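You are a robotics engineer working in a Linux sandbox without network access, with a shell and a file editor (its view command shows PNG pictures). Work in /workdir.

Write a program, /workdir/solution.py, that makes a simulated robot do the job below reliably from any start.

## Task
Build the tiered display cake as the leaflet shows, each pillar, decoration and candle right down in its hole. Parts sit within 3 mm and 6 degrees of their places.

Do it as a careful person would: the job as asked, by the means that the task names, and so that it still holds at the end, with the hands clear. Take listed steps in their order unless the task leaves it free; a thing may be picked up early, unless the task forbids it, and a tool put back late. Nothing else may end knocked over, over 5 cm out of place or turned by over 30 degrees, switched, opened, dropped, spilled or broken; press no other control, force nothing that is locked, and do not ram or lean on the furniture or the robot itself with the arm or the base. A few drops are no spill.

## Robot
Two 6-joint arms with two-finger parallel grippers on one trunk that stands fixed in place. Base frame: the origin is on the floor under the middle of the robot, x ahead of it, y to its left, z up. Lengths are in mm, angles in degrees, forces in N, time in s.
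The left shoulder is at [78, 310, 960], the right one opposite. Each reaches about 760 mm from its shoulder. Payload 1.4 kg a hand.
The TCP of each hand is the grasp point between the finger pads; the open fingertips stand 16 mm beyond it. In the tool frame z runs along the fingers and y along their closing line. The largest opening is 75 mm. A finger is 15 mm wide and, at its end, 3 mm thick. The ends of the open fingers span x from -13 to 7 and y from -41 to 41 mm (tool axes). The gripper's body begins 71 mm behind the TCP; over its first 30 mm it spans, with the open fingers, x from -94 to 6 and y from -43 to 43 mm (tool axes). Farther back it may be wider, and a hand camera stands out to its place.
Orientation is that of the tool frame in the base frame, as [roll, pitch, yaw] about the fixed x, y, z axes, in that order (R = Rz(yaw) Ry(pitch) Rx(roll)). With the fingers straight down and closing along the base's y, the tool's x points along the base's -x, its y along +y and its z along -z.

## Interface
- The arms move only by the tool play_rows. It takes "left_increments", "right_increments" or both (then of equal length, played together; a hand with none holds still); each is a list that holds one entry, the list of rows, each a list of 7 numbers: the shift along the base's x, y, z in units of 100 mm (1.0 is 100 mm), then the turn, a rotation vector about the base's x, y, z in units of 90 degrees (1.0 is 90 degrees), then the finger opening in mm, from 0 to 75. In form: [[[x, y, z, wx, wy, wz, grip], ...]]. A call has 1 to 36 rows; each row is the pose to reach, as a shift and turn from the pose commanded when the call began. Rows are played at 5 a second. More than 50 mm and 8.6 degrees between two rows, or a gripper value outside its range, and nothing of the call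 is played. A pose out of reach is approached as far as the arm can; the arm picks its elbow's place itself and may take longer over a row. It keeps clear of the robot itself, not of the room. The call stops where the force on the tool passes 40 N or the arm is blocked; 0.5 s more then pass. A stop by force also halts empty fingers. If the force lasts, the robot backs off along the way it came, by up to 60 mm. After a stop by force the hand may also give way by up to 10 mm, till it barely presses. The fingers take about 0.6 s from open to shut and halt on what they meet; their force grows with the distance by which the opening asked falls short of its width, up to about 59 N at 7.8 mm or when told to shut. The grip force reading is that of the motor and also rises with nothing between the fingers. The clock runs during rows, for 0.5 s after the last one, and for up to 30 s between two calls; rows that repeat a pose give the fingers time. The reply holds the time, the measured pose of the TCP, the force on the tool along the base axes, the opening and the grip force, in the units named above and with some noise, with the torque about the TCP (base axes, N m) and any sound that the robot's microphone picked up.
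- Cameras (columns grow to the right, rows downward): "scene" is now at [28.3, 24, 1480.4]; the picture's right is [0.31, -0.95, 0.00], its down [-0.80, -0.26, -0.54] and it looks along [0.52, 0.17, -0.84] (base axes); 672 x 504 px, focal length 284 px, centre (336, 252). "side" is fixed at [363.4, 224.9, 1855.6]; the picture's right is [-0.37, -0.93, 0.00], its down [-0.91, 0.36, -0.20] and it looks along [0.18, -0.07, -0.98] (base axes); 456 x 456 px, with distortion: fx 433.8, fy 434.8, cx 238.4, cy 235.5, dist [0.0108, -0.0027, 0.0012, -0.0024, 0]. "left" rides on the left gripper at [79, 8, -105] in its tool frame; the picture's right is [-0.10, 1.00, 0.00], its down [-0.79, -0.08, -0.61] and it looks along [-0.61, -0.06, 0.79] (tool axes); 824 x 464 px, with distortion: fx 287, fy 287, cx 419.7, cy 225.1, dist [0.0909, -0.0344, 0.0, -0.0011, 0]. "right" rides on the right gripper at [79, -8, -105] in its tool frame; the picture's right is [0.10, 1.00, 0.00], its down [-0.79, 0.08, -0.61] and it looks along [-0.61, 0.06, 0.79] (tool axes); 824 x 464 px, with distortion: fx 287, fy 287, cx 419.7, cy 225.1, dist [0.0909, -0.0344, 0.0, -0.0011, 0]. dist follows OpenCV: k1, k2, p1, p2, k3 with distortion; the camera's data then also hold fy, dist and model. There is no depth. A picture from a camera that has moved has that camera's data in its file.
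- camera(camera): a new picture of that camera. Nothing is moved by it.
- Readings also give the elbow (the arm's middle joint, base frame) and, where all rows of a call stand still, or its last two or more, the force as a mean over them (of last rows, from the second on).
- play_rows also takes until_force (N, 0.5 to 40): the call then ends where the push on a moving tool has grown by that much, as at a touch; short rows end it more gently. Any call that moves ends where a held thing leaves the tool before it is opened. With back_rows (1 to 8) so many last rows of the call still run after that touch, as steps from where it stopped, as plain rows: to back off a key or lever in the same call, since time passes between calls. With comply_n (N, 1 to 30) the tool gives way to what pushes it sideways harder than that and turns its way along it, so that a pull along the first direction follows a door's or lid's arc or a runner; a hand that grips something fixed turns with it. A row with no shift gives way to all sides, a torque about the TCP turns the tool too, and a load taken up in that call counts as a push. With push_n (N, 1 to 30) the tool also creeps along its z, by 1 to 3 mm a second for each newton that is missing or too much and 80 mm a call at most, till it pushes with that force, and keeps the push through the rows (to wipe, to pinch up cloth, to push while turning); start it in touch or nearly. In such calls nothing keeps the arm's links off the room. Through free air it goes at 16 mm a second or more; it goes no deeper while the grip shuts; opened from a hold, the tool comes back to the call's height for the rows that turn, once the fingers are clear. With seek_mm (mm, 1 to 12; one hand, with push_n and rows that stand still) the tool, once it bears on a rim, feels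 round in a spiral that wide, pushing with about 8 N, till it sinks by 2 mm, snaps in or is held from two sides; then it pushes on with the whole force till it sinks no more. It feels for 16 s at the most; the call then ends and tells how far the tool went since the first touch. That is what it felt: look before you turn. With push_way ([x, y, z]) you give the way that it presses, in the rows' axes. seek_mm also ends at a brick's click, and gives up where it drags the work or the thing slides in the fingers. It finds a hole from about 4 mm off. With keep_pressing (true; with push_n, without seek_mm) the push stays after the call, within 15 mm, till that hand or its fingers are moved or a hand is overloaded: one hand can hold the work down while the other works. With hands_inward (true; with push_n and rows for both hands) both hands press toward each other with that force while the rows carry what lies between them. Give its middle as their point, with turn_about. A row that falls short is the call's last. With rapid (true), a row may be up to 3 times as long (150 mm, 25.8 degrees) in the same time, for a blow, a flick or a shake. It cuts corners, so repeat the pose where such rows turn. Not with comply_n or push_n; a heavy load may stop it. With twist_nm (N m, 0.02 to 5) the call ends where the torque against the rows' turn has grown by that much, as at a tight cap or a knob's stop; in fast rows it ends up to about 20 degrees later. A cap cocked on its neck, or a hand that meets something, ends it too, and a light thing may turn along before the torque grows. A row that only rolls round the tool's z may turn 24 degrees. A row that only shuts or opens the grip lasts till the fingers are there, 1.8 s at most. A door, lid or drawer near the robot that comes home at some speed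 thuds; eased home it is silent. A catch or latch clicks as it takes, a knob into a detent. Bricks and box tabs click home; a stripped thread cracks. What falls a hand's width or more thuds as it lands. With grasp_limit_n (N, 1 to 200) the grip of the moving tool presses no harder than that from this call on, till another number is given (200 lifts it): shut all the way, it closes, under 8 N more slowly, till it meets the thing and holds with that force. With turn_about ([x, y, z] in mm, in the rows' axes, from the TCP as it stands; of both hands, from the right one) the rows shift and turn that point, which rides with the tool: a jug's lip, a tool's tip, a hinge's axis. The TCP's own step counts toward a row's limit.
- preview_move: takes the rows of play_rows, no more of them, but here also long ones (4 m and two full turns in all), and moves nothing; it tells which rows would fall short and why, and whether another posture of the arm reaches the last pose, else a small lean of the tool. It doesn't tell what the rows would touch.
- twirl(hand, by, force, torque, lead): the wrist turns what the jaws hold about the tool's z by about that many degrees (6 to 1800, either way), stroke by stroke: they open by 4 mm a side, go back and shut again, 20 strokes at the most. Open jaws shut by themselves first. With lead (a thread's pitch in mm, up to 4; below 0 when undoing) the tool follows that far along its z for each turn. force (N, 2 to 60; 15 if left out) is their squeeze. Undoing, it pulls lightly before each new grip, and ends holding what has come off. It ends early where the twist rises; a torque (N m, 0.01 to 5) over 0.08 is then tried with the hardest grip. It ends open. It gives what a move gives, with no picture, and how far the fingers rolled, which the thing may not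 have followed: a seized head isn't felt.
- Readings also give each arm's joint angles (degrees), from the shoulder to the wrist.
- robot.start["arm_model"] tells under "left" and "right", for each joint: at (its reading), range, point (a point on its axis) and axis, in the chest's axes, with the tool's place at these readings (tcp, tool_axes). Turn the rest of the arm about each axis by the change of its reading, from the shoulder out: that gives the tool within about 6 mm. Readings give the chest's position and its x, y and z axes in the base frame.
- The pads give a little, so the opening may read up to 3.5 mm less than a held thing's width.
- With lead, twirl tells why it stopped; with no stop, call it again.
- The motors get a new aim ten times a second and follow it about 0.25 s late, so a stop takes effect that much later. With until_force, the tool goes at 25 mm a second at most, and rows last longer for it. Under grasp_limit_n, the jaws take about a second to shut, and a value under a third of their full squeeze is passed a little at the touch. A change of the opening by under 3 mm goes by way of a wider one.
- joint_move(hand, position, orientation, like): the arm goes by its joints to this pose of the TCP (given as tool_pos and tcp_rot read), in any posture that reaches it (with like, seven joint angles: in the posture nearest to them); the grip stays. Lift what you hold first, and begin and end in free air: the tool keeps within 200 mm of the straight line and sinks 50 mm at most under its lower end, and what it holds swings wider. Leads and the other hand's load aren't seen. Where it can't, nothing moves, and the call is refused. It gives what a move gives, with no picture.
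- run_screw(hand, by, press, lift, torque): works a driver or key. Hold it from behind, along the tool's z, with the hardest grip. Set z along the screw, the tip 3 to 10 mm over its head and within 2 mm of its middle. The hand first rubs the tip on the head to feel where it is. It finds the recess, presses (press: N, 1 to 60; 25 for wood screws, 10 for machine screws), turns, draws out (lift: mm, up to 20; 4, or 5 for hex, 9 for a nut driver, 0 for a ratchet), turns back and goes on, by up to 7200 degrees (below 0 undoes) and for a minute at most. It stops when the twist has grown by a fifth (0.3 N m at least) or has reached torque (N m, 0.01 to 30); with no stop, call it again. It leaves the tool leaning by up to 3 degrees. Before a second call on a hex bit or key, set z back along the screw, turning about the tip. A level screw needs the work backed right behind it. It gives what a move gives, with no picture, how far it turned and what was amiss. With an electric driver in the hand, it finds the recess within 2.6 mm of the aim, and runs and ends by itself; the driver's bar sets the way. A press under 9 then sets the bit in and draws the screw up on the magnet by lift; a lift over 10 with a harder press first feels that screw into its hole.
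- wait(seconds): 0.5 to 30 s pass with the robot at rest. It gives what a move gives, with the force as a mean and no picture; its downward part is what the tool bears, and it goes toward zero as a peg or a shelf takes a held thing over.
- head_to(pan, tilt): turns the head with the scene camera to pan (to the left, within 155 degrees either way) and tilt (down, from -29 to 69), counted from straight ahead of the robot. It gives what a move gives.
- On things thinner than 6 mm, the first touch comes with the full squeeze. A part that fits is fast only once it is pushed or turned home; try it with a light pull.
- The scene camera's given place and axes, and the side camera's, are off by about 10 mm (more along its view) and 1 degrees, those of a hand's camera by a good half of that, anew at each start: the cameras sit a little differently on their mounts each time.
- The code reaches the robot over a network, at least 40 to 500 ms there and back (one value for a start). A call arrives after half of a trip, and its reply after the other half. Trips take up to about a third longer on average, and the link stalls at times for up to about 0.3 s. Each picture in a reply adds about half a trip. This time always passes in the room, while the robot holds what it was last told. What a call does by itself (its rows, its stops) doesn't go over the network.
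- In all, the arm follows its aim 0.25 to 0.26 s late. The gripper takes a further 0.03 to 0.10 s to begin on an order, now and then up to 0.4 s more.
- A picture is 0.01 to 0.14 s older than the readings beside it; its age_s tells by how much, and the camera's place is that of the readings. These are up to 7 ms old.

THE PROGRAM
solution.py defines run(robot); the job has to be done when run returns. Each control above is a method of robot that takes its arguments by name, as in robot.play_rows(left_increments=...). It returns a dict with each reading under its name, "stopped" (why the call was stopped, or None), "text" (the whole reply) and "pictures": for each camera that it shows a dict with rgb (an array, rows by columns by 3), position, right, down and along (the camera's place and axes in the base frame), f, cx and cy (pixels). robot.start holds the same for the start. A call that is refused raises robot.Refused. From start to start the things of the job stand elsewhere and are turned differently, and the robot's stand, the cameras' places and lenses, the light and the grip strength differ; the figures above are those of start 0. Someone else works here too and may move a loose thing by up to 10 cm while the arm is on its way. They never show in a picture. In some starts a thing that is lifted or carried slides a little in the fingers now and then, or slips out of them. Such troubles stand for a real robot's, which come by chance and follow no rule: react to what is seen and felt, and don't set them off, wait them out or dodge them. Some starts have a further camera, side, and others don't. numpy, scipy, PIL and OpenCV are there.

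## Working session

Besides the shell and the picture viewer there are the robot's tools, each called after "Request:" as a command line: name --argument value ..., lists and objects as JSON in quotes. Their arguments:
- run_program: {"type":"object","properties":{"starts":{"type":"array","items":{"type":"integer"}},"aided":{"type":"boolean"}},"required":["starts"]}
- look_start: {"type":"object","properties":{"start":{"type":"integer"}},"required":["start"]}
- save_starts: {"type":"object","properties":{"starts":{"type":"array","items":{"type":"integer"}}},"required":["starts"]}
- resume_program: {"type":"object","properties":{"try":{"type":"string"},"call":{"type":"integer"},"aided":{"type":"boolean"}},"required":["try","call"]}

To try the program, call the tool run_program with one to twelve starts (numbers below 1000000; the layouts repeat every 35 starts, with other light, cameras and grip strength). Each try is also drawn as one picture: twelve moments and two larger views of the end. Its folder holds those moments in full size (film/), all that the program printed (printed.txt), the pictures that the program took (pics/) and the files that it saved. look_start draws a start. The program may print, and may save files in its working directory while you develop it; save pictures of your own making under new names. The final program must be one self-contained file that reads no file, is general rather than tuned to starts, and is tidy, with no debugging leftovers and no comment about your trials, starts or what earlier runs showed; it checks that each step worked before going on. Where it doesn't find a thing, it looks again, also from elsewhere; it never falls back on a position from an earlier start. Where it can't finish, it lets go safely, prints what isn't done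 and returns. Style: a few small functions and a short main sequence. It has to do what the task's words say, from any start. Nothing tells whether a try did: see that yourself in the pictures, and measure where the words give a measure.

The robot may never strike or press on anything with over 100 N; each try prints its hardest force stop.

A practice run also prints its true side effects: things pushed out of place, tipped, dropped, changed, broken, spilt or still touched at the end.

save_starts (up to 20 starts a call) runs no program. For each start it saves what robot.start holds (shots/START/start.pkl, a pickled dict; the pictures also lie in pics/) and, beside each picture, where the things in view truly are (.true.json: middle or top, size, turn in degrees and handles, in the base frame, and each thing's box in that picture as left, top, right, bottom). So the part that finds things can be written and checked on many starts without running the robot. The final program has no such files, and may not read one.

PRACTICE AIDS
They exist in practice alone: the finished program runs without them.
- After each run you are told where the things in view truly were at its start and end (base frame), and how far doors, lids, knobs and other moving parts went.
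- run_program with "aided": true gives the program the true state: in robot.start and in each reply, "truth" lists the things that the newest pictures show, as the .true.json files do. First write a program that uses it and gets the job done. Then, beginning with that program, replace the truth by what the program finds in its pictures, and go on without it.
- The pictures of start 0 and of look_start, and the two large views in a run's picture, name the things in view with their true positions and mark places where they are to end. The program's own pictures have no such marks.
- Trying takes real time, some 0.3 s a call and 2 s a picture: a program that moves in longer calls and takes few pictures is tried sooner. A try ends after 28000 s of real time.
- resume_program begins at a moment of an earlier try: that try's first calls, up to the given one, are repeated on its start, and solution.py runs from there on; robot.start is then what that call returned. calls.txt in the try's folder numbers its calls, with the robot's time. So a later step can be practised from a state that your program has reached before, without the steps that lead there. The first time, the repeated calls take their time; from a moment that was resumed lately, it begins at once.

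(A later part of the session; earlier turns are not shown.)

```bash
cd /workdir; cat src/f_arm.py src/g_world.py
```

```text
# ---------------------------------------------------------------- the arms

FRICTION = np.array([0.25, 0.9, 0.7, 0.55, 0.48, 0.37])     # how far each joint trails its command
SHAKE = FRICTION * (1, 1, -1, 1, 1, 1)                      # frees every joint but hardly moves the tool
STIFFNESS = np.array([80, 80, 80, 10, 10, 10])              # N m for each radian that it trails
MOST_ROWS = 36


class Trouble(Exception):
    """A step did not work."""


class Lost(Trouble):
    """A thing is not where it was."""

    def __init__(self, thing):
        super().__init__(f'the {thing.kind.name} is not where it was')
        self.thing = thing


class Fallen(Trouble):
    """A part is neither in the hand nor in its place."""

    def __init__(self, part):
        super().__init__(f'a {part.kind.name} has fallen')
        self.part = part


def plain_numbers(values):
    return np.asarray(values, float).tolist()


def straight_path(start, goal, pace=25.0, turn=4.5):
    step = step_between(start, goal)
    count = int(max(1, np.ceil(length(step[:3]) / pace), np.ceil(length(step[3:]) / turn)))
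    return [nudged(start, step * (k + 1) / count) for k in range(count)]


class Arm:
    """One arm. Its frame is the tool's true pose: the reading, corrected by what its camera has seen."""

    def __init__(self, robot, side):
        self.robot, self.side, self.children = robot, side, []
        self.base = np.array([60.0, 300.0 if side == 'left' else -300.0, 960.0])
        self.read(robot.start)
        self.command, self.opening = self.reading, 75.0
        self.offset, self.twist = np.zeros(3), np.eye(4)
        self.camera = self.mount = inverse(self.reading) @ camera_pose(robot.start['pictures'][side])

    def read(self, reply):
        self.reading = pose(reply[f'{self.side}_tool_pos'])
        self.reading[:3, :3] = Rotation.from_euler('xyz', reply[f'{self.side}_tcp_rot'], degrees=True).as_matrix()
        self.gap = reply[f'{self.side}_finger_gap']

    @property
    def frame(self):
        return shifted(self.reading @ self.twist, self.offset)

    def lineage(self):
        return [self]

    def correct(self, frame):
        self.offset = origin(frame) - origin(self.reading)
        self.twist[:3, :3] = self.reading[:3, :3].T @ frame[:3, :3]

    def solve(self, goal):
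        return arm_joints(self.base, shifted(goal, -self.offset) @ self.twist.T)

    def joints(self, goal):
        return np.clip(self.solve(goal)[0], LOWEST, HIGHEST)

    def reaches(self, goal, slack=4):
        return self.solve(goal)[1] > slack

    def tipped(self, goal, pivot):
        """The goal, tipped toward the shoulder about a point by the few degrees that it takes to reach it."""
        axis = unit(np.cross(pivot - self.base, UP))
        frames = [pose(pivot, tilt * axis) @ pose(-pivot) @ goal for tilt in np.arange(0, 4.1, 0.5)]
        return next((frame for frame in frames if self.joints(frame)[2] > 13), frames[-1])

    def frame_at(self, joints):
        return shifted(arm_tool(self.base, joints) @ self.twist, self.offset)

    def play(self, postures, **options):
        """Commands these joint angles in turn; tells whether all of them were played."""
        commands = [self.command]
        for joints in postures:
            commands += straight_path(commands[-1], arm_tool(self.base, np.clip(joints, LOWEST - 2, HIGHEST + 2)), 48, 8.4)
        for first in range(1, len(commands), MOST_ROWS):
            part = commands[first:first + MOST_ROWS]
            rows = [plain_numbers([*step_between(self.command, goal) / np.repeat([100, 90], 3), self.opening])
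                    for goal in part]
            reply = self.robot.play_rows(**{f'{self.side}_increments': [rows]}, **options)
            self.read(reply)
            self.reply = reply
            if reply['stopped'] or 'short by' in reply['text']:
                self.command = self.reading
                return False
            self.command = part[-1]
        return True

    def give(self, joints, force):
        """How far the joints yield when the fingertips exert this force."""
        tips = np.array([apply(arm_tool(self.base, joints + turn), TIP) for turn in np.vstack([np.zeros(6), np.eye(6)])])
        return np.degrees(np.degrees((tips[1:] - tips[0]) @ force / 1000) / STIFFNESS)

    def lead(self, joints, force=np.zeros(3)):
        """How far the joints' command has to be ahead of them, to bear the load and to exert this force."""
        force = force + UP * sum(thing.kind.weight for thing in self.children)
        return self.give(joints, force) if force.any() else np.zeros(6)

    def follow(self, path, force=np.zeros(3)):
        """Takes the tool through these poses, leading each joint by its friction and by its give."""
        last, postures = self.joints(self.frame), []
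        drag = np.clip(arm_joints(self.base, self.command)[0] - last - self.lead(last), -FRICTION, FRICTION)
        for goal in path:
            joints = self.joints(goal)
            drag = np.where(abs(joints - last) > 0.03, np.sign(joints - last) * FRICTION, drag)
            postures.append(joints + drag + self.lead(joints, force))
            last = joints
        return self.play(postures + postures[-1:])

    def move(self, goal, pace=25.0):
        return self.follow(straight_path(self.frame, goal, pace))

    def settle(self, goal, within=0.9, tries=3):
        """Brings the tool exactly to a pose nearby, with a fading shake that lets the joints slip."""
        count = 28 if within < 1.5 else 10
        swings = np.r_[np.linspace(2.1, 0.2, count) * (-1) ** np.arange(count), 0, 0]
        joints = self.joints(goal)
        for _ in range(tries):
            self.play(joints + self.lead(joints) + np.outer(swings, SHAKE))
            miss = step_between(self.frame_at(joints), self.frame)
            size = length(miss[:3])
            self.command = nudged(self.command, miss * min(np.clip(size / 4, 0.35, 0.9), 12 / (size + 0.1)))
            LOG('   settle', miss)
            if length(miss[:3] * (1, 1, 0.4)) < within:
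                break

    def drift(self, point):
        """How far a point of the tool strays sideways for each millimetre of a dip."""
        out = (point - self.base) * (1, 1, 0)
        return unit(out) * (point[2] - self.base[2]) / (length(out) - SHOULDER_OFFSET)

    def dip(self, depth):
        """Lowers the tool by the shoulder alone, so that no other joint slips."""
        joints = arm_joints(self.base, self.command)[0]
        angle = np.degrees(depth / length((origin(self.frame) - self.base)[:2])) + FRICTION[1]
        self.play([joints + (0, turn, 0, 0, 0, 0) for turn in np.r_[np.linspace(0.5, angle, 6), angle]])

    def grip(self, opening, **options):
        self.opening = float(np.clip(opening, 0, 75))
        self.play([arm_joints(self.base, self.command)[0]] * 3, **options)

    def picture(self):
        """A picture taken with the arm at rest."""
        for _ in range(3):
            picture = self.robot.camera(camera=self.side)['pictures'][self.side]
            if length(picture['position'] - origin(self.reading @ self.mount)) < 0.8:
                break
            LOG('NOTE moving', picture['position'] - origin(self.reading @ self.mount))
            self.read(self.robot.wait(seconds=0.7))
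        return picture

    def look(self):
        picture = self.picture()
        return Shot(picture, self.frame @ self.camera)

    def clouds(self, frames, gap=None):
        """Points on the arm, the hand and what it holds, for each of these tool poses."""
        held = [apply(thing.local, circle(12) * (radius + depth, radius + width, 0) + z * UP)
                for thing in self.children for depth, width, radius, *heights in thing.kind.solids for z in heights]
        hand = np.vstack([hand_points(self.gap if gap is None else gap, self.side), *held])
        skin = 38 * np.vstack([circle(6), -UP])
        links = [(link_points(self.base, self.joints(frame))[:, None] + skin).reshape(-1, 3) for frame in frames]
        return np.concatenate([clouds(frames, hand), links], 1)

    def solids(self, frame=None):
        """The arm, as something for the other one to keep away from."""
        frame = self.frame if frame is None else frame
        links = [(pose(-point), discs((45, -45, 45))) for point in link_points(self.base, self.joints(frame))]
        return links + [(inverse(frame), [(0, 30, 25, -60, 20)]),
                        (inverse(frame @ pose((-40, 0, 0))), [(20, 5, 45, -200, -40)]),
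                        (inverse(frame @ pose((55, 0, 0))), [(25, 0, 28, -140, -85)])]


# ---------------------------------------------------------------- the scene

GOOD_SHARE, FAIR_SHARE = 0.45, 0.35


class World:
    """The two arms and all that is known to stand on the table."""

    def __init__(self, robot):
        self.robot = robot
        self.left, self.right = self.arms = Arm(robot, 'left'), Arm(robot, 'right')
        self.things = []

    def other(self, arm):
        return self.right if arm is self.left else self.left

    def standing(self, but=()):
        """All things that no hand holds."""
        return [member for thing in self.things if not thing.parent for member in thing.family() if member not in but]

    def screens(self, seen):
        """All that may hide these things."""
        hands = [entry for arm in self.arms for entry in moved(hand_solids(arm.gap), arm.frame)]
        held = [thing for arm in self.arms for thing in arm.children if thing not in seen]
        return hands + model_of(held + self.standing(but=seen))


def own_model(thing):
    return model_of(thing.family(), thing.frame)


def find_on_table(world, shot, thing, centres, yaws=(0,)):
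    """Searches the squares round these centres; tells whether the thing is there."""
    frames = [upright((x, y, TABLE_TOP + thing.kind.stand), yaw) for x, y in centres for yaw in yaws]
    found = search(shot, own_model(thing), frames, spread((8, 8, 2), 0.5, 8), world.screens(thing.family()))
    if thing.kind.period == 90:
        found = fit_turn(shot, own_model(thing), found.frame, spread(3, 1, 4), world.screens(thing.family()), 45)
    LOG('find', thing.kind.name, origin(found.frame), yaw_of(found.frame), found.share, found.count)
    if found.share < 0.5:
        return False
    thing.put(upright((*origin(found.frame)[:2], TABLE_TOP + thing.kind.stand), yaw_of(found.frame)), None)
    return True


def agree(world, arm, shot, thing, slip, turn, leading=True):
    """Brings the thing, the arm and the arm's picture into agreement; tells whether they do agree.

    The thing stands level at a known height, which corrects the arm. Where it is on
    the table is taken from a leading arm, while a helping arm is itself corrected.
    """
    guess, model, screens = thing.frame, own_model(thing), world.screens(thing.family())
    free = spread((slip + 2, slip + 2, 0), 0, turn + 1) * leading
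    own = spread((0.1, 0.1, slip / 2 + 2), slip / 6 + 1, 0.05) if leading else spread(slip, slip / 4, slip / 3)
    doubt = free + carried(own, arm.frame, guess)
    found = fit_widely(shot, model, guess, doubt, screens, 7 * slip)
    for start in [found.frame @ shift for shift in thing.kind.repeats if slip >= 10]:
        other = fit(shot, model, guess, doubt, screens, start=start)
        LOG('   repeat', found.worth, other.worth)
        if other.worth > found.worth + 0.03:
            found = other
    if turn > 5 and thing.kind.period == 90:
        found = fit_turn(shot, model, found.frame, doubt, screens, min(45, 2 * turn))
    LOG('  sight', arm.side, thing.kind.name, step_between(guess, found.frame), 'share %.2f' % found.share, found.count)
    if found.share < 0.6: SEEN(shot, moved(model, found.frame), screens, thing.kind.name, found.frame)
    if found.share < GOOD_SHARE or found.count < 50:
        return False
    step = free @ np.linalg.solve(doubt, step_between(guess, found.frame))
    thing.put(nudged(guess, step), None)
    shot.frame = thing.frame @ inverse(found.frame) @ shot.frame
    arm.correct(shot.frame @ inverse(arm.camera))
    return True


def find_nearby(world, shot, thing):
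    centres = origin(thing.frame)[:2] + box_corners((-80, 80), (-80, 80), [0])[:, :2]
    turns = range(-40, 41, 10) if thing.kind.period == 360 else (0,)
    return find_on_table(world, shot, thing, centres, np.add(turns, yaw_of(thing.frame)))


def sight(world, arm, thing, slip, turn):
    """A picture that agrees with a thing on the table."""
    shot = arm.look()
    if not agree(world, arm, shot, thing, slip, turn):
        raise Lost(thing)
    return shot


def find_again(world, arm, thing):
    """Looks for a thing round where it was, from several sides if need be."""
    last_seen = thing.frame
    for side in (0, 35, -35):
        travel(world, arm, lookout(arm, origin(last_seen), side))
        shot = arm.look()
        if agree(world, arm, shot, thing, 10, 25) or find_nearby(world, shot, thing) and agree(world, arm, shot, thing, 8, 25):
            return
        thing.put(last_seen, None)
    raise Trouble(f'the {thing.kind.name} was not found again')


def adjust(world, shots, things, doubts, reaches=(7, 5, 3.5, 2.5, 2)):
    """Corrects arms and things all at once, each within its doubt, till the things fit all the arms' pictures.

    Tells for each arm and thing which points of the visible outline lie on edges.
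    """
    prior = block_diag(*map(np.linalg.inv, doubts.values()))
    gone = np.zeros(len(prior))
    for reach in reaches:
        evidence, rows = {}, []
        for (arm, shot), thing in product(shots.items(), things):
            shot.frame, members = arm.frame @ arm.camera, thing.family(but=things)
            seen = evidence[arm, thing] = Evidence(shot, model_of(members), world.screens(members), reach)
            signs = [(body in thing.lineage()) - (body is arm) for body in doubts]
            rows.append(np.hstack([sign * seen.jacobian(body.frame) for sign, body in zip(signs, doubts)]))
        step = robust_step(evidence.values(), np.vstack(rows), prior, -gone, reach)
        gone += step
        for body, nudge in zip(doubts, step.reshape(-1, 6)):
            body.correct(nudged(body.frame, nudge))
    for body, nudge in zip(doubts, gone.reshape(-1, 6)): LOG('    moved', getattr(body, 'side', None) or body.kind.name, nudge)
    LOG('  adjust', *['%s/%s %.2f(%d)' % (a.side[0], t.kind.name, e.matches().sum() / max(1, len(e.points)), len(e.points)) for (a, t), e in evidence.items()])
    for shot in shots.values(): SEEN(shot, model_of([m for t in things for m in t.family(but=things)]), world.screens([m for t in things for m in t.family()]), things[-1].kind.name, things[-1].frame)
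    return {key: seen.matches() for key, seen in evidence.items()}


def refuted(matches, share=FAIR_SHARE):
    return len(matches) >= 20 and matches.mean() < share


def lookout(arm, place, side):
    """A pose from which the hand's camera sees a place from above and afar."""
    heading = bearing(place - arm.base) + side
    return via(arm, tool_pose(apply(upright((*place[:2], TABLE_TOP), heading), (-190, 0, 290)), heading, 25), 0, 0)


# ---------------------------------------------------------------- travelling

def pulled_in(arm, frame, by):
    return shifted(frame, -by * unit((origin(frame) - arm.base) * (1, 1, 0)))


def via(arm, frame, height, back):
    """A pose within reach, above this one and drawn back toward the shoulder."""
    frame = pulled_in(arm, shifted(frame, UP * max(0, height - frame[2, 3])), back)
    for _ in range(30):
        if arm.joints(frame)[2] > 14:
            break
        frame = pulled_in(arm, frame, 5)
    return arm.frame_at(arm.joints(frame))


def joint_path(arm, start, goal):
    first, last = arm.joints(start), arm.joints(goal)
    count = len(straight_path(start, goal)) + 1
    return [arm.frame_at(joints) for joints in np.linspace(first, last, count + 1)[1:]]


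def travel(world, arm, goal, margin=18.0):
    """Takes the hand to a pose on the lowest way that is clear."""
    solids, start = solids_of(world.standing()) + world.other(arm).solids() + [TRUNK], arm.frame
    ends = clearance(arm.clouds([start, goal]), solids)
    best, low = None, min(start[2, 3], goal[2, 3])
    for rise, back in sorted(product(range(0, 330, 30), (0, 60, 130)), key=sum):
        first, second = via(arm, start, low + rise, back), via(arm, goal, low + rise, back)
        path = straight_path(start, first) + joint_path(arm, first, second) + straight_path(second, goal)
        path = [arm.frame_at(arm.joints(frame)) for frame in path]
        away = np.array([[length(origin(frame) - origin(end)) for end in (start, goal)] for frame in path])
        spare = (clearance(arm.clouds(path), solids) - np.minimum((ends - 3 + away / 12).min(1), margin)).min()
        if best is None or spare > best[0]:
            best = spare, path
        if spare >= 0:
            break
    LOG('  travel', arm.side, origin(goal), 'rise', rise, back, 'spare %.1f' % best[0], ends, len(best[1]))
    if best[0] < -10 or not arm.follow(best[1]):
        raise Trouble(f'the {arm.side} hand found no free way')


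def resting_pose(arm):
    sign = np.sign(arm.base[1])
    return tool_pose(arm.base + (170, sign * 230, 90), sign * 50, 25)


def rest(world, arm):
    if length(origin(arm.frame) - origin(resting_pose(arm))) > 40:
        travel(world, arm, resting_pose(arm))


def calibrate(arm):
    """Finds the hand's camera on its mount, with the fingers against the bare wall."""
    stated, best = arm.camera, 0.0
    for lean, height in ((70, 140), (85, 200), (45, 100)):
        arm.move(tool_pose(arm.base + (430, np.sign(arm.base[1]) * 120, height), 0, lean))
        camera, share = camera_on_tool(arm.picture(), stated, 75)
        LOG('calib', arm.side, share, step_between(stated, camera))
        if share > best:
            arm.camera, best = camera, share
        if best > 0.85:
            return


def table_edge(shot, cake):
    """How far ahead of the robot the table begins, in front of the cake."""
    ahead, across = cake[0] - np.arange(130.0, 340), cake[1] + np.arange(-250.0, 200, 5)
    colours = shot.colours(shot.project(box_corners(ahead, across, [TABLE_TOP])).reshape(len(ahead), -1, 2))
    return ahead[2 + abs(colours[4:] - colours[:-4]).sum(-1).clip(0, 30).mean(1).argmax()]


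def survey(world, things):
    """Finds the things with the head's camera, from several sides if need be."""
    table = list(product((440, 600, 760), range(-320, 700, 160)))
    for pan, tilt in ((15, 52), (35, 48), (-8, 50), (15, 40)):
        world.robot.head_to(pan=pan, tilt=tilt)
        picture = world.robot.camera(camera='scene')['pictures']['scene']
        shot = Shot(picture, camera_pose(picture))
        for thing in things:
            yaws = range(-30, 31, 10) if thing.kind.period == 360 else (0,)
            if thing not in world.things and find_on_table(world, shot, thing, table, yaws):
                world.things.append(thing)
        if all(thing in world.things for thing in things):
            return shot
    raise Trouble('not found: ' + ', '.join(thing.kind.name for thing in things if thing not in world.things))
```

```bash
cd /workdir; cat src/h_plan.py src/i_pick.py src/k_shift.py src/z_main.py
```

```text
# ---------------------------------------------------------------- choosing a grasp

LEANS = np.arange(10, 76, 5)
HEADINGS = np.arange(0, 360, 7.5)
HOVER = 5.0         # how far a peg's tip stands over its hole while it is lined up
CHANCE = np.random.default_rng(0)


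@dataclass
class Plan:
    arm: Arm
    part: Thing
    grasp: np.ndarray       # the tool in the part's frame
    parent: Thing
    seat: np.ndarray        # the part in its new parent's frame
    room: float
    score: float


def grasp_on(kind, heading, lean):
    return tool_pose(kind.grip * UP, heading, lean) @ pose(-np.array(kind.pinch))


@lru_cache
def all_grasps(kind):
    return np.array([[grasp_on(kind, heading, lean) for heading in HEADINGS] for lean in LEANS])


def wide_open(kind):
    return min(75, kind.width + 20)


def just_open(kind):
    return min(75, kind.width + 7)


def room_table(world, arm, part, frame, gap, lifts):
    """The hand's clearance, and how easy its posture is, for each lean and heading on a part at this pose."""
    solids = solids_of(world.standing(but=part.family())) + [TRUNK]
    room, ease = np.full((2, len(LEANS), len(HEADINGS)), -99.0)
    for row, (lean, tools) in enumerate(zip(LEANS, frame @ all_grasps(part.kind))):
        fine = [column for column, tool in enumerate(tools)
                if arm.reaches(shifted(tool, lifts[-1] * UP)) and arm.reaches(tool)]
        if fine:
            room[row, fine] = np.min([clearance(arm.clouds([shifted(tools[column], lift * UP) for column in fine], gap), solids)
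                                      for lift in lifts], 0)
            for column in fine:
                joints, slack = arm.solve(tools[column])
                ease[row, column] = min(slack, 30) / 8 - abs(joints[4]) / 50 - abs(lean - 42) / 25
    return room, ease


def sight_table(world, arm, kind, seat):
    """For each lean and heading, whether the hand's camera sees the hole while the part stands over it."""
    eyes = (shifted(seat, (kind.peg + HOVER) * UP) @ all_grasps(kind) @ arm.camera)[..., :3, 3]
    mouth = apply(seat, (kind.bottom + kind.peg + 2) * UP)
    return ~hidden(mouth, eyes.reshape(-1, 3), model_of(world.standing())).reshape(eyes.shape[:2])


def allowed_turns(part, parent):
    """Which headings on the part go with which headings on its place."""
    if not part.kind.period:
        return np.ones((len(HEADINGS),) * 2, bool)
    pairs = (HEADINGS[:, None] - HEADINGS) % max(part.kind.period, 180) == 0
    return pairs & (abs(wrapped(HEADINGS, 180)) < 16)[:, None] if part.kind is HEART else pairs


def best_plan(world, parts, parent, place, variety):
    """The arm, part and grasp with the most room, both at the part and at its place."""
    kind, seat, plans = parts[0].kind, parent.frame @ pose(place), []
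    for arm in world.arms:
        lifts = (min(8, kind.peg / 2), kind.peg + HOVER + 3)
        there, ease_there = room_table(world, arm, parts[0], seat, just_open(kind), lifts)
        ease_there += 4 * sight_table(world, arm, kind, seat) + CHANCE.normal(0, variety, len(HEADINGS))
        for part in parts:
            here, ease_here = room_table(world, arm, part, part.frame, wide_open(kind), (4, part.sunk + 8))
            ease_here += CHANCE.normal(0, variety, len(HEADINGS))
            room = np.where(allowed_turns(part, parent), np.minimum(here[:, :, None], there[:, None, :]), -99)
            score = (3 * room.clip(max=6) + room.clip(max=14)
                     + (here.clip(max=14)[:, :, None] + there.clip(max=14)[:, None, :]) / 4
                     + ease_here[:, :, None] + ease_there[:, None, :])
            lean, first, second = np.unravel_index(score.argmax(), score.shape)
            plans.append(Plan(arm, part, grasp_on(kind, HEADINGS[first], LEANS[lean]), parent,
                              upright(place, HEADINGS[second] - HEADINGS[first]), room[lean, first, second], score.max()))
            plans[-1].note = (LEANS[lean], wrapped(HEADINGS[first]), wrapped(HEADINGS[second]), here[lean, first], there[lean, second])
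    return max(plans, key=lambda plan: plan.score)


def working_place(world, cake):
    """Where the cake is within easy reach, wholly on the table and clear of the racks."""
    x = max(world.table_edge + 130, 455)
    places = [np.array([x, y, cake.frame[2, 3]]) for y in cake.frame[1, 3] + np.arange(-120, 121, 10)]
    rim, others = circle(36) * 118 - 60 * UP, solids_of(world.standing(but=cake.family()))

    def worth(place):
        way = [pose(spot) for spot in np.linspace(origin(cake.frame), place, 6)[1:]]
        room = clearance(clouds(way, rim), others, 50, floor=0)
        return min(room.min(), 15) * 5 + room[-1] - abs(place[1] - 190) / 8
    return max(places, key=worth)



# ---------------------------------------------------------------- picking up

ARM_DOUBT = spread(2, 0.7, 0.7)


def in_its_place(part):
    return spread(0.6, 0.2 if part.kind.stand else 1.5, 0.7)


def in_the_hand(arm, part, slide=1.0, depth=0.25):
    """How a held part may have slid and swung between the pads; depth is along the hand camera's view."""
    view = unit((part.kind.pinch - origin(arm.camera)) * (1, 0, 1))
    axes = np.kron(np.eye(2), arm.frame[:3, :3] @ np.c_[np.cross((0, 1, 0), view), (0, 1, 0), view])
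    doubt = np.diag(np.array([2 * slide, 0.5, depth, 0.8, 3 * slide, 0.8]) ** 2)
    return carried(axes @ doubt @ axes.T, arm.frame @ pose(part.kind.pinch), part.frame)


def locate(world, arm, part, slip, turn):
    """Sights what a part stands in, and then the part itself."""
    shot = sight(world, arm, part.root, slip, turn)
    if part.parent:
        adjust(world, {arm: shot}, [part.root, part], {arm: ARM_DOUBT, part: in_its_place(part)}, (5, 3.5, 2.5, 2))


def stands_as_planned(world, plan):
    """Looks at the part from well above; tells whether it stands where the plan has it."""
    arm, part, before = plan.arm, plan.part, plan.part.frame
    rest(world, world.other(arm))
    tool = part.frame @ plan.grasp
    travel(world, arm, via(arm, tool, tool[2, 3] + 110, 70))
    sight(world, arm, part.root, 11, 6)
    return length(origin(part.frame) - origin(before)) < 12


def find_in_hand(world, arm, shot, part):
    """Finds a held part anew, in case it has slid between the fingers."""
    screens = world.screens([part])
    fits = [fit(shot, part.kind.model, part.frame, in_the_hand(arm, part, slide), screens, search)
            for slide, search in ((1, 0), (3, 30))]
    found = max(fits, key=lambda each: each.share - 0.1 * (each is not fits[0]))
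    LOG('  in hand', step_between(part.frame, found.frame), [(round(float(f.share), 2), f.count) for f in fits])
    if found.share > FAIR_SHARE and found.count > 25:
        part.correct(found.frame)


def holds(arm, kind):
    return -5 < arm.gap - kind.width < 4


def check_hold(arm, part):
    if arm.gap < min(3.0, part.kind.width / 2):
        raise Fallen(part)


def grasp(world, arm, part, hold):
    """Closes the hand on a part, with the tool at this pose in the part's frame."""
    kind = part.kind
    above = kind.top - kind.grip + 22

    def tool(lift):
        return arm.tipped(shifted(part.frame @ hold, lift * UP), apply(part.frame, kind.grip * UP) + lift * UP)

    arm.grip(wide_open(kind))
    travel(world, arm, tool(above + 10))
    locate(world, arm, part, 7, 3)
    arm.follow(straight_path(arm.frame, tool(above), 8) + straight_path(tool(above), tool(4), 10))
    locate(world, arm, part, 3, 1)
    arm.settle(tool(0), within=1.2)
    LOG(' grasp miss', step_between(part.frame @ hold, arm.frame))
    before = arm.frame
    arm.grip(0, grasp_limit_n=kind.squeeze)
    LOG(' gripped', kind.name, arm.gap, step_between(before, arm.frame), arm.reply[arm.side + '_finger_force'])
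    if not holds(arm, kind):
        let_go(arm, kind)
        raise Lost(part)


def let_go(arm, kind):
    arm.grip(max(just_open(kind), arm.gap + 6))
    arm.move(via(arm, arm.frame, arm.frame[2, 3] + kind.top - kind.grip + 22, 0), pace=8)


def pick(world, plan):
    arm, part = plan.arm, plan.part
    rest(world, world.other(arm))
    grasp(world, arm, part, plan.grasp)
    rise = part.sunk + 15
    part.put(part.frame, arm)
    part.local = shifted(part.local, (0, -apply(part.local, part.kind.grip * UP)[1], 0))
    top = arm.tipped(shifted(arm.frame, rise * UP), origin(part.frame) + rise * UP)
    arm.move(top, pace=6)
    LOG(' lifted', arm.gap, step_between(top, arm.frame), np.array(arm.reply[arm.side + '_contact_force']))
    check_hold(arm, part)
    find_in_hand(world, arm, arm.look(), part)


# ---------------------------------------------------------------- shifting the cake

SLIDING = 3.0       # N


def draw_near(world, cake):
    """Draws the large tier within easy reach, by the bell in its middle."""
    arm, bell = world.left, cake.children[0]
    goal = working_place(world, cake)
    hold = inverse(bell.frame) @ pose(origin(bell.frame)) @ grasp_on(BELL, bearing(goal - arm.base), 40)
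    rest(world, world.right)
    grasp(world, arm, bell, hold)
    for _ in range(3):
        way = (goal - origin(cake.frame)) * (1, 1, 0)
        if length(way) < 8:
            break
        start, path = arm.frame, straight_path(arm.frame, shifted(arm.frame, way), 6)
        arm.follow(path, SLIDING * unit(way) - UP)
        arm.move(arm.frame)
        cake.put(shifted(cake.frame, (origin(arm.frame) - origin(start)) * (1, 1, 0)), None)
        sight(world, arm, cake, 8, 4)
        LOG('DRAWN', origin(cake.frame), yaw_of(cake.frame), 'goal', goal)
    let_go(arm, BELL)


def pushing_pose(cake, heading):
    """Both open fingertips touch the large tier's side."""
    return tool_pose(apply(upright(origin(cake.frame), heading), (-90, 0, -20)), heading, 47) @ pose((4.7, 0, -16))


def level(heading):
    return upright((0, 0, 0), heading)[:3, 0]


def pushing_heading(arm, cake, way):
    """The heading nearest to the way at which the arm gets behind the cake."""
    def cost(heading):
        behind = shifted(pushing_pose(cake, heading), -25 * level(heading))
        slack = min(arm.solve(shifted(behind, rise * UP))[1] for rise in (0, 50, 100, 150))
        return abs(wrapped(heading - bearing(way))) + 10 * max(0, 20 - slack)
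    return min(np.arange(-60, 61, 5.0), key=cost)


def push_once(world, arm, cake):
    """Pushes the cake one stroke toward where it stood."""
    heading = pushing_heading(arm, cake, origin(world.home) - origin(cake.frame))
    travel(world, arm, shifted(pushing_pose(cake, heading), -25 * level(heading)))
    sight(world, arm, cake, 12, 5)
    way, start = origin(world.home) - origin(cake.frame), pushing_pose(cake, heading)
    skew = wrapped(bearing(way) - heading)
    ahead = level(heading + np.clip(skew, -12, 12))
    stroke = np.clip(way @ ahead, 0, 90 if abs(skew) < 25 else 60)
    arm.move(shifted(start, -6 * level(heading)), pace=10)
    arm.follow(straight_path(arm.frame, shifted(start, stroke * ahead), 5), SLIDING * ahead)
    cake.correct(shifted(cake.frame, (origin(arm.frame) - origin(start)) @ ahead * ahead))
    arm.move(shifted(arm.frame, -25 * level(heading)), pace=10)
    sight(world, arm, cake, 12, 10)
    LOG('PUSHED', heading, origin(cake.frame), yaw_of(cake.frame), 'home', origin(world.home), yaw_of(world.home))


def push_home(world, cake):
    """Pushes the finished cake back to where it stood."""
    arm, mishap = world.left, None
    rest(world, world.right)
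    arm.grip(75)
    for _ in range(6):
        if length(origin(world.home) - origin(cake.frame)) < 18:
            return
        try:
            if mishap:
                recover(world, arm, mishap)
            mishap = push_once(world, arm, cake)
        except Trouble as trouble:
            LOG('TROUBLE', trouble)
            mishap = trouble
    if length(origin(world.home) - origin(cake.frame)) > 35:
        raise Trouble('the cake is not back where it stood')


def prepare(world):
    for arm in world.arms:
        calibrate(arm)
        arm.follow(joint_path(arm, arm.frame, resting_pose(arm)))
    things = [Thing(LARGE_TIER), Thing(PINK_TIER), Thing(SMALL_TIER), full_rack(HIGH_RACK), full_rack(LOW_RACK)]
    world.table_edge = table_edge(survey(world, things), origin(things[0].frame))
    world.things = things
    find_again(world, world.left, things[0])
    world.home = things[0].frame


def build(world):
    if not world.things:
        prepare(world)
        CHECK(world, 'prepared')
    cake, pink, small = world.things[:3]
    if empty_places(world, cake, BELL):
        fill(world, cake, BELL)
        draw_near(world, cake)
        CHECK(world, 'drawn')
    fill(world, cake, PILLAR)
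    fill(world, cake, ROSE)
    fill(world, cake, PINK_TIER)
    fill(world, pink, SMALL_TIER)
    fill(world, pink, HOLDER)
    for holder in [child for child in pink.children if child.kind is HOLDER]:
        fill(world, holder, CANDLE)
    fill(world, small, HEART)
    push_home(world, cake)
    for arm in world.arms:
        rest(world, arm)
    CHECK(world, 'END')


def run(robot):
    world = START(robot)
    try:
        build(world)
    except Trouble as trouble:
        LOG('TROUBLE final', trouble)
        CHECK(world, 'gave up')
        print('Not done:', trouble)
```

```bash
cd /workdir; cat src/j_place.py src/d_things.py
```

```text
# ---------------------------------------------------------------- putting in place

def seat_of(plan, lift=0.0):
    return shifted(plan.parent.frame @ plan.seat, lift * UP)


def tool_for(plan, lift):
    """The tool's pose with the held part this far over its seat."""
    seat = seat_of(plan, lift)
    return plan.arm.tipped(seat @ inverse(plan.part.local), apply(seat, plan.part.kind.bottom * UP))


def tip_offset(plan):
    """Where the part's lower end is, counted from where it belongs."""
    tip = plan.part.kind.bottom * UP
    return apply(plan.part.frame, tip) - apply(seat_of(plan), tip)


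def viewpoints(helper, target, downs):
    """Poses within reach from which a hand's camera looks down on a point at these angles."""
    for turn, down, far, skew in product(range(-45, 46, 15), downs, (220, 280, 350, 430), (0, -20, 20)):
        heading = bearing(target - helper.base) + turn
        eye = apply(upright(target, heading) @ pose(turn=(0, down, 0)), (-far, 0, 0))
        frame = tool_pose(eye, heading + skew, 72 - down) @ pose(-origin(helper.camera))
        if helper.reaches(frame, 10):
            yield frame


def side_view(world, plan, lift, variety):
    """A pose from which the other hand's camera sees the part this far over its seat, across the first one's view."""
    arm, helper, kind = plan.arm, world.other(plan.arm), plan.part.kind
    tool, hovering = tool_for(plan, lift), seat_of(plan, lift)
    target = apply(hovering, kind.bottom * UP)
    # Only the holes in its top show how the pink tier is turned.
    frames = list(viewpoints(helper, target, (35, 45) if kind is PINK_TIER else (10, 22, 35)))
    if not frames:
        return None
    cloud = helper.clouds(frames)
    first_arm = arm.solids(tool_for(plan, 0)) + arm.solids(tool_for(plan, kind.peg + 60))
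    clear = ((clearance(cloud, solids_of(world.standing()) + [(inverse(hovering), kind.solids), TRUNK], 40) > 30)
             & (clearance(cloud, first_arm, 60) > 48))
    marks = apply(hovering, [(x, y, z) for x, y, _ in 5 * circle(4) for z in np.linspace(kind.bottom, kind.top, 5)])
    screens = moved(hand_solids(arm.gap), tool) + model_of(world.standing())

    def worth(frame):
        eye = origin(frame @ helper.camera)
        across = np.cross(unit(target - eye), unit(target - origin(tool @ arm.camera)))
        return length(across) * np.mean(~hidden(eye, marks, screens)) ** 2 * 500 / (length(target - eye) + 200)
    worths = np.array([worth(frame) if free else 0 for frame, free in zip(frames, clear)])
    LOG(' side view', lift, len(frames), worths.max())
    if worths.max() < 0.2:
        return None
    return frames[(worths * CHANCE.normal(1, variety / 8, len(frames))).argmax()]


def align(world, plan, shots):
    """Roughly aligns the arms with the cake; drops the helper's picture if it does not agree."""
    arm, part, root = plan.arm, plan.part, plan.parent.root
    find_in_hand(world, arm, shots[arm], part)
    agreed = [each for each, shot in shots.items() if agree(world, each, shot, root, 10, 3, leading=each is arm)]
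    if not agreed:
        raise Lost(root)
    if arm not in agreed:
        doubt = carried(spread(8, 2, 3), arm.frame, part.frame)
        found = fit_widely(shots[agreed[0]], part.kind.model, part.frame, doubt, world.screens([part]), 35)
        LOG('  held by helper', step_between(part.frame, found.frame), found.share, found.count)
        arm.correct(found.frame @ inverse(part.local))
    return {each: shot for each, shot in shots.items() if each is arm or each in agreed}


def watch(world, plan, eyes, afresh=False):
    """Measures the held part and its place with these arms' cameras; tells how far its lower end is off."""
    arm, part, parent, root = plan.arm, plan.part, plan.parent, plan.parent.root
    check_hold(arm, part)
    shots = {each: each.look() for each in eyes}
    for rough in (afresh, True):
        if rough:
            shots = align(world, plan, shots)
        stereo = any(len(visible_outline(shot, model_of([part]), world.screens([part]))[0]) > 25
                     for each, shot in shots.items() if each is not arm)
        doubts = {each: ARM_DOUBT for each in shots} | {part: in_the_hand(arm, part, depth=2 if stereo else 0.25)}
        if parent is not root:
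            doubts[parent] = in_its_place(parent)
        matches = adjust(world, shots, [*dict.fromkeys([root, parent, part])], doubts)
        if not any(refuted(matches[each, part]) or refuted(np.r_[matches[each, root], matches[each, parent]], GOOD_SHARE)
                   for each in shots):
            break
        LOG('POOR')
    if refuted(np.concatenate([matches[each, part] for each in shots]), 0.25):
        raise Trouble(f'the {part.kind.name} is not to be seen in the hand')
    LOG(' tip', tip_offset(plan), 'tilt', step_between(seat_of(plan), part.frame)[3:])
    return tip_offset(plan)


def line_up(world, plan, eyes):
    """Brings the part's lower end right over its hole."""
    arm, kind = plan.arm, plan.part.kind
    aim = (kind.peg + HOVER) * UP - arm.drift(apply(seat_of(plan), kind.bottom * UP)) * HOVER
    for _ in range(5):
        arm.settle(shifted(tool_for(plan, aim[2]), aim * (1, 1, 0)))
        miss = length((watch(world, plan, eyes) - aim) * (1, 1, 0.3))
        if miss < 1.2:
            return
    if miss > 3:
        raise Trouble(f'the {kind.name} could not be brought over its place')


def lowest_lift(world, plan):
    """How far over its seat the part is when the opening fingers are about to touch something."""
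    lifts = np.arange(0.0, plan.part.kind.peg - 3)
    frames = [tool_for(plan, lift) for lift in lifts]
    cloud = clouds(frames, hand_points(just_open(plan.part.kind), plan.arm.side))
    clear = clearance(cloud, solids_of(world.standing())) > 1
    return lifts[clear.argmax()] if clear.any() else lifts[-1]


def insert(world, plan, eyes):
    """Lowers the part into its hole; tells whether it went in."""
    arm, peg = plan.arm, plan.part.kind.peg
    line_up(world, plan, eyes)
    arm.dip(HOVER + 10)
    off = watch(world, plan, eyes)
    if off[2] < peg - 3 and length(off[:2]) < 4:
        lift = lowest_lift(world, plan)
        arm.move(tool_for(plan, lift), pace=5)
        arm.settle(tool_for(plan, lift), within=2, tries=1)
        off = watch(world, plan, eyes)
        if off[2] < min(lift + 4, peg - 3) and length(off[:2]) < 4:
            return True
    arm.move(tool_for(plan, peg + HOVER + 3), pace=6)
    return False


def check_seat(world, plan, eyes):
    """Makes sure that the part which was let go sits right down in its place."""
    part, shots = plan.part, {each: each.look() for each in eyes}
    for place_doubt, tilt, reaches in (((1, 1, 3), 2.5, (8, 5, 3.5, 2.5, 2)), ((4, 4, 12), 8, (30, 22, 15, 10, 7, 5, 3, 2))):
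        part.correct(seat_of(plan))
        doubts = {each: ARM_DOUBT for each in eyes} | {part: spread(place_doubt, tilt / (2.5 if part.kind.stand else 1), 2)}
        matches = adjust(world, shots, [part.root, part], doubts, reaches)
        off, seen = step_between(seat_of(plan), part.frame), np.concatenate([matches[each, part] for each in eyes])
        LOG('SEATED', part.kind.name, seen.mean() if len(seen) else -1, len(seen), off)
        if not refuted(seen, GOOD_SHARE):
            break
    if refuted(seen):
        raise Fallen(part)
    if off[2] > 2.5 or length(off[:2]) > 3 or length(off[3:5]) > 5:
        raise Trouble(f'the {part.kind.name} does not sit right')
    part.correct(seat_of(plan))


def place(world, plan, variety):
    arm, part, helper = plan.arm, plan.part, world.other(plan.arm)
    kind = part.kind
    for lift in (kind.peg + HOVER, kind.peg + 60):
        view = side_view(world, plan, lift, variety)
        if view is not None:
            break
    travel(world, arm, via(arm, tool_for(plan, max(lift, kind.peg + 25)), 0, 0))
    eyes = [arm] if view is None else [arm, helper]
    if helper in eyes:
        travel(world, helper, view)
    watch(world, plan, eyes, afresh=True)
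    arm.move(tool_for(plan, kind.peg + HOVER + 5), pace=8)
    if not any(insert(world, plan, eyes) for _ in range(3)):
        raise Trouble(f'the {kind.name} did not go into its place')
    part.put(seat_of(plan), plan.parent)
    let_go(arm, kind)
    check_seat(world, plan, eyes)


def empty_places(world, parent, kind):
    """The parent's places that still lack a part of this kind, the farthest first."""
    taken = [origin(child.local)[:2] for child in parent.children if child.kind is kind]
    empty = [spot for spot in parent.kind.places[kind] if all(length(at - spot[:2]) > 15 for at in taken)]
    return sorted(empty, key=lambda spot: -length(apply(parent.frame, spot) - world.left.base))


def back_off(world, arm):
    """Lifts a hand out of whatever it is close to."""
    if clearance(arm.clouds([arm.frame]), solids_of(world.standing()))[0] < 25:
        arm.move(via(arm, arm.frame, arm.frame[2, 3] + 50, 0), pace=8)


def recover(world, arm, trouble):
    """Gets the hands clear after a mishap, and finds again what was lost."""
    back_off(world, arm)
    rest(world, world.other(arm))
    if isinstance(trouble, Fallen):
        raise trouble
    if isinstance(trouble, Lost):
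        looking = world.other(arm) if any(held.kind.stand for held in arm.children) else arm
        rest(world, world.other(looking))
        find_again(world, looking, trouble.thing.root)
        rest(world, world.other(arm))


def install(world, parent, kind, spot):
    """Takes a part of this kind to a place on the parent, trying again after a mishap."""
    parts = [thing for thing in world.standing() if thing.kind is kind and thing.root is not parent.root]
    plan, mishap = None, None
    for variety in (0, 0.5, 1, 1.5, 2, 2):
        try:
            if mishap:
                recover(world, plan.arm, mishap)
            if not (plan and plan.arm.children):
                plan = best_plan(world, parts, parent, spot, variety)
                LOG('PLAN', kind.name, plan.arm.side, np.array(plan.note), origin(plan.part.frame))
                if not stands_as_planned(world, plan):
                    plan = best_plan(world, parts, parent, spot, variety)
                    LOG('REPLAN', kind.name, plan.arm.side, np.array(plan.note), origin(plan.part.frame))
                if plan.room < -3:
                    break
                pick(world, plan)
                parts = [plan.part]
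            return place(world, plan, variety)
        except Trouble as trouble:
            LOG('TROUBLE', trouble)
            CHECK(world, 'trouble')
            mishap = trouble
    raise Trouble(f'a {kind.name} could not be put in its place')


def fill(world, parent, kind):
    for spot in empty_places(world, parent, kind):
        install(world, parent, kind, spot)
        CHECK(world, kind.name)

# ---------------------------------------------------------------- the things
# A thing's origin is where it rests on its parent; a tier's or rack's is in the middle of its top.

TABLE_TOP = 740.0


@dataclass(eq=False)
class Kind:
    name: str
    model: list                     # what is seen of it
    solids: list                    # rounded prisms: half depth, half width, radius, bottom, top
    stand: float = 0.0              # height of its origin when it stands on the table
    peg: float = 0.0                # how far it sinks into its place
    bore: float = 0.0               # the radius of its hole
    grip: float = 0.0               # height at which it is held
    width: float = 0.0              # its width there
    pinch: tuple = (-1, 0, 7)       # where that point lies in the tool frame
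    period: float = 0.0             # the turn after which it looks the same; 0 if it is round
    squeeze: float = 18.0           # N
    weight: float = 0.0
    places: dict = field(default_factory=dict)      # where other kinds go in it
    repeats: tuple = ()             # the shifts after which it looks much the same

    @property
    def bottom(self):
        return min(solid[3] for solid in self.solids)

    @property
    def top(self):
        return max(solid[4] for solid in self.solids)


def round_about(radius, height=0.0, start=0.0):
    return [apply(upright(height * UP, start + turn), (radius, 0, 0)) for turn in (0, 90, 180, 270)]


def holes(places, radius):
    return [Ring((x, y, 0), radius, DARK) for x, y, _ in places]


def discs(*rows):
    return [(0, 0, *row) for row in rows]


def stem(long, colour):
    return Lathe([(-long, 0.8), (3.5 - long, 2.6), (0, 2.6)], colour, 1.0)


def heart_shape():
    t = np.linspace(2 * np.pi, 0, 56, endpoint=False)
    across = 22 * np.sin(t) ** 3
    high = 31.6 + 1.375 * (13 * np.cos(t) - 5 * np.cos(2 * t) - 2 * np.cos(3 * t) - np.cos(4 * t))
    return [(Slab(np.c_[across, high], -3, 3, GOLD, 1.5), pose(turn=np.ones(3) * 120 / np.sqrt(3)))]


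def rack(name, height, places):
    corners = [(55, -125), (55, 125), (-55, 125), (-55, -125)]
    shapes = [Slab(corners, -height, 0, WOOD, 4), Block(box_corners((-55, 55), (-125, 125), (-height, 0)))]
    shapes += [hole for part, spots in places.items() for hole in holes(spots, part.bore)]
    return Kind(name, placed(shapes), [(55, 125, 0, -height, 0)], stand=height, period=360, places=places,
                repeats=(pose((0, -50, 0)), pose((0, 50, 0))))


BELL = Kind('bell', placed([Lathe([(0, 16.6), (2, 16.6), (8, 12.3), (24, 10.6), (29.2, 8.7), (32, 2.5), (34, 2.5),
                                   (37, 3.8), (41.5, 1.5)], GOLD), stem(23.5, GOLD)]),
            discs((3, -24, 0), (16.6, 0, 5), (12.3, 5, 30), (4, 30, 42)), peg=24, bore=3.8, grip=22, width=22)
PILLAR = Kind('pillar', placed([Lathe([(-32, 2.2), (-26, 5), (0, 5), (0, 11.5), (3.8, 11.5), (8, 8.4), (47.5, 8.4),
                                       (55, 11.5), (60, 11.5)], LIGHT), Ring((0, 0, 60), 6.8, DARK)]),
              discs((5, -32, 0), (11.5, 0, 6), (8.4, 6, 51), (11.5, 51, 60)), peg=32, bore=5.8, grip=54, width=22.5)
ROSE = Kind('rose', placed([Lathe([(0, 7.6), (4, 13.1), (10, 15.2), (17.3, 16.5), (17.5, 11.5), (21, 11.3), (23.5, 5)],
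                                  RED, 2.2), stem(23.5, GREEN)]),
            discs((3, -24, 0), (15.5, 0, 18), (10, 18, 23)), peg=24, bore=3.8, grip=14, width=30, pinch=(1, 0, 10))
CANDLE = Kind('candle', placed([Lathe([(0, 4), (63, 4), (66, 1.5)], PURPLE)]),
              discs((4, 0, 68)), peg=10, bore=4.7, grip=52, width=8)
HOLDER = Kind('candle holder', placed([Lathe([(0, 7.4), (11, 9), (14, 9)], TEAL), stem(16, TEAL)]),
              discs((3, -16, 0), (9, 0, 14)), peg=16, bore=3.6, grip=12, width=17, pinch=(2.5, 0, 11),
              places={CANDLE: [(0, 0, 4)]})
HEART = Kind('heart', heart_shape() + placed([Lathe([(0, 7.4), (2.5, 7.4)], GOLD), stem(20, GOLD)]),
             discs((3, -20, 0), (7.4, 0, 22)) + [(0, 19, 3, 22, 48)], peg=20, bore=3.8, grip=37, width=44, period=180)
SMALL_TIER = Kind('small tier', placed([Lathe([(-34.4, 28), (-2.4, 28), (0, 25.6)], LIGHT, 2.5),
                                        Ring((0, 0, -34.4), 28, PINK, UP, 2.5),
                                        Lathe([(-42.8, 28.2), (-34.4, 28.2)], PINK, 2.5), *holes([(0, 0, 0)], 3.8)]),
                  discs((28, -45, 0)), stand=45, peg=30, grip=-13, width=56, squeeze=25, weight=0.3, places={HEART: [(0, 0, 0)]})
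PINK_TIER = Kind('pink tier', placed([Lathe([(-53, 58), (-2.4, 58), (0, 55.6)], PINK, 3),
                                      Lathe([(0, 6.5), (28, 6.5), (30, 5)], (-0.3, 1, 0.3)),
                                      Lathe([(-60, 67.5), (-58, 67.5)], LIGHT, 6), *holes(round_about(43), 3.6)]),
                 discs((53, -73.4, -61), (68, -61, -56), (58, -56, 0), (6.5, 0, 30)), stand=73.4, peg=12.4, grip=18,
                 width=13, period=90, squeeze=45, weight=1.4, places={HOLDER: round_about(43), SMALL_TIER: [(0, 0, 45)]})
LARGE_TIER = Kind('large tier', placed([Lathe([(-49.2, 97), (-2.3, 97), (0, 94.7)], LIGHT, 5),
                                        Ring((0, 0, -49.2), 97.3, PINK, UP, 5),
                                        Lathe([(-63.8, 97.3), (-49.2, 97.3)], PINK, 5),
                                        Ring((0, 0, -70.8), 118, LIGHT, None, 8),
                                        *holes([(0, 0, 0), *round_about(76)], 4), *holes(round_about(46.7, 0, 45), 6.1)]),
                  discs((118, -82, -70), (98, -70, 0)), stand=82, period=90,
                  places={BELL: [(0, 0, 0)], PILLAR: round_about(46.7, 0, 45), ROSE: round_about(76),
                          PINK_TIER: [(0, 0, 121)]})
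HIGH_RACK = rack('high rack', 42, {PILLAR: [(28, y, 0) for y in (-50, 0, 50, 100)],
                                   ROSE: [(-28, y, 0) for y in (-50, 0, 50, 100)], BELL: [(-28, -100, 0)]})
LOW_RACK = rack('low rack', 26, {CANDLE: [(28, y, -20) for y in (50, 0, -50, -100)],
                                 HOLDER: [(-28, y, 0) for y in (50, 0, -50, -100)], HEART: [(0, 100, 0)]})


class Thing:
    """A thing stands on the table, or rides on its parent: another thing or a hand."""

    def __init__(self, kind, frame=np.eye(4), parent=None):
        self.kind, self.parent, self.children = kind, None, []
        self.put(frame, parent)

    @property
    def frame(self):
        return self.parent.frame @ self.local if self.parent else self.local

    @property
    def root(self):
        return self.lineage()[-1]

    @property
    def sunk(self):
        """How far it has to be lifted to come free."""
        return max(self.kind.peg, -self.local[2, 3]) if self.parent else 0.0

    def put(self, frame, parent):
        if self.parent:
            self.parent.children.remove(self)
        if parent:
            parent.children.append(self)
        self.parent = parent
        self.correct(frame)

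    def family(self, but=()):
        return [self] + [member for child in self.children if child not in but for member in child.family(but)]

    def lineage(self):
        return [self] + (self.parent.lineage() if self.parent else [])

    def correct(self, frame):
        self.local = inverse(self.parent.frame) @ frame if self.parent else frame


def model_of(things, seen_from=np.eye(4)):
    return [entry for thing in things for entry in moved(thing.kind.model, inverse(seen_from) @ thing.frame)]


def full_rack(kind):
    result = Thing(kind)
    for part, places in kind.places.items():
        for place in places:
            Thing(part, pose(place), result)
    return result
```

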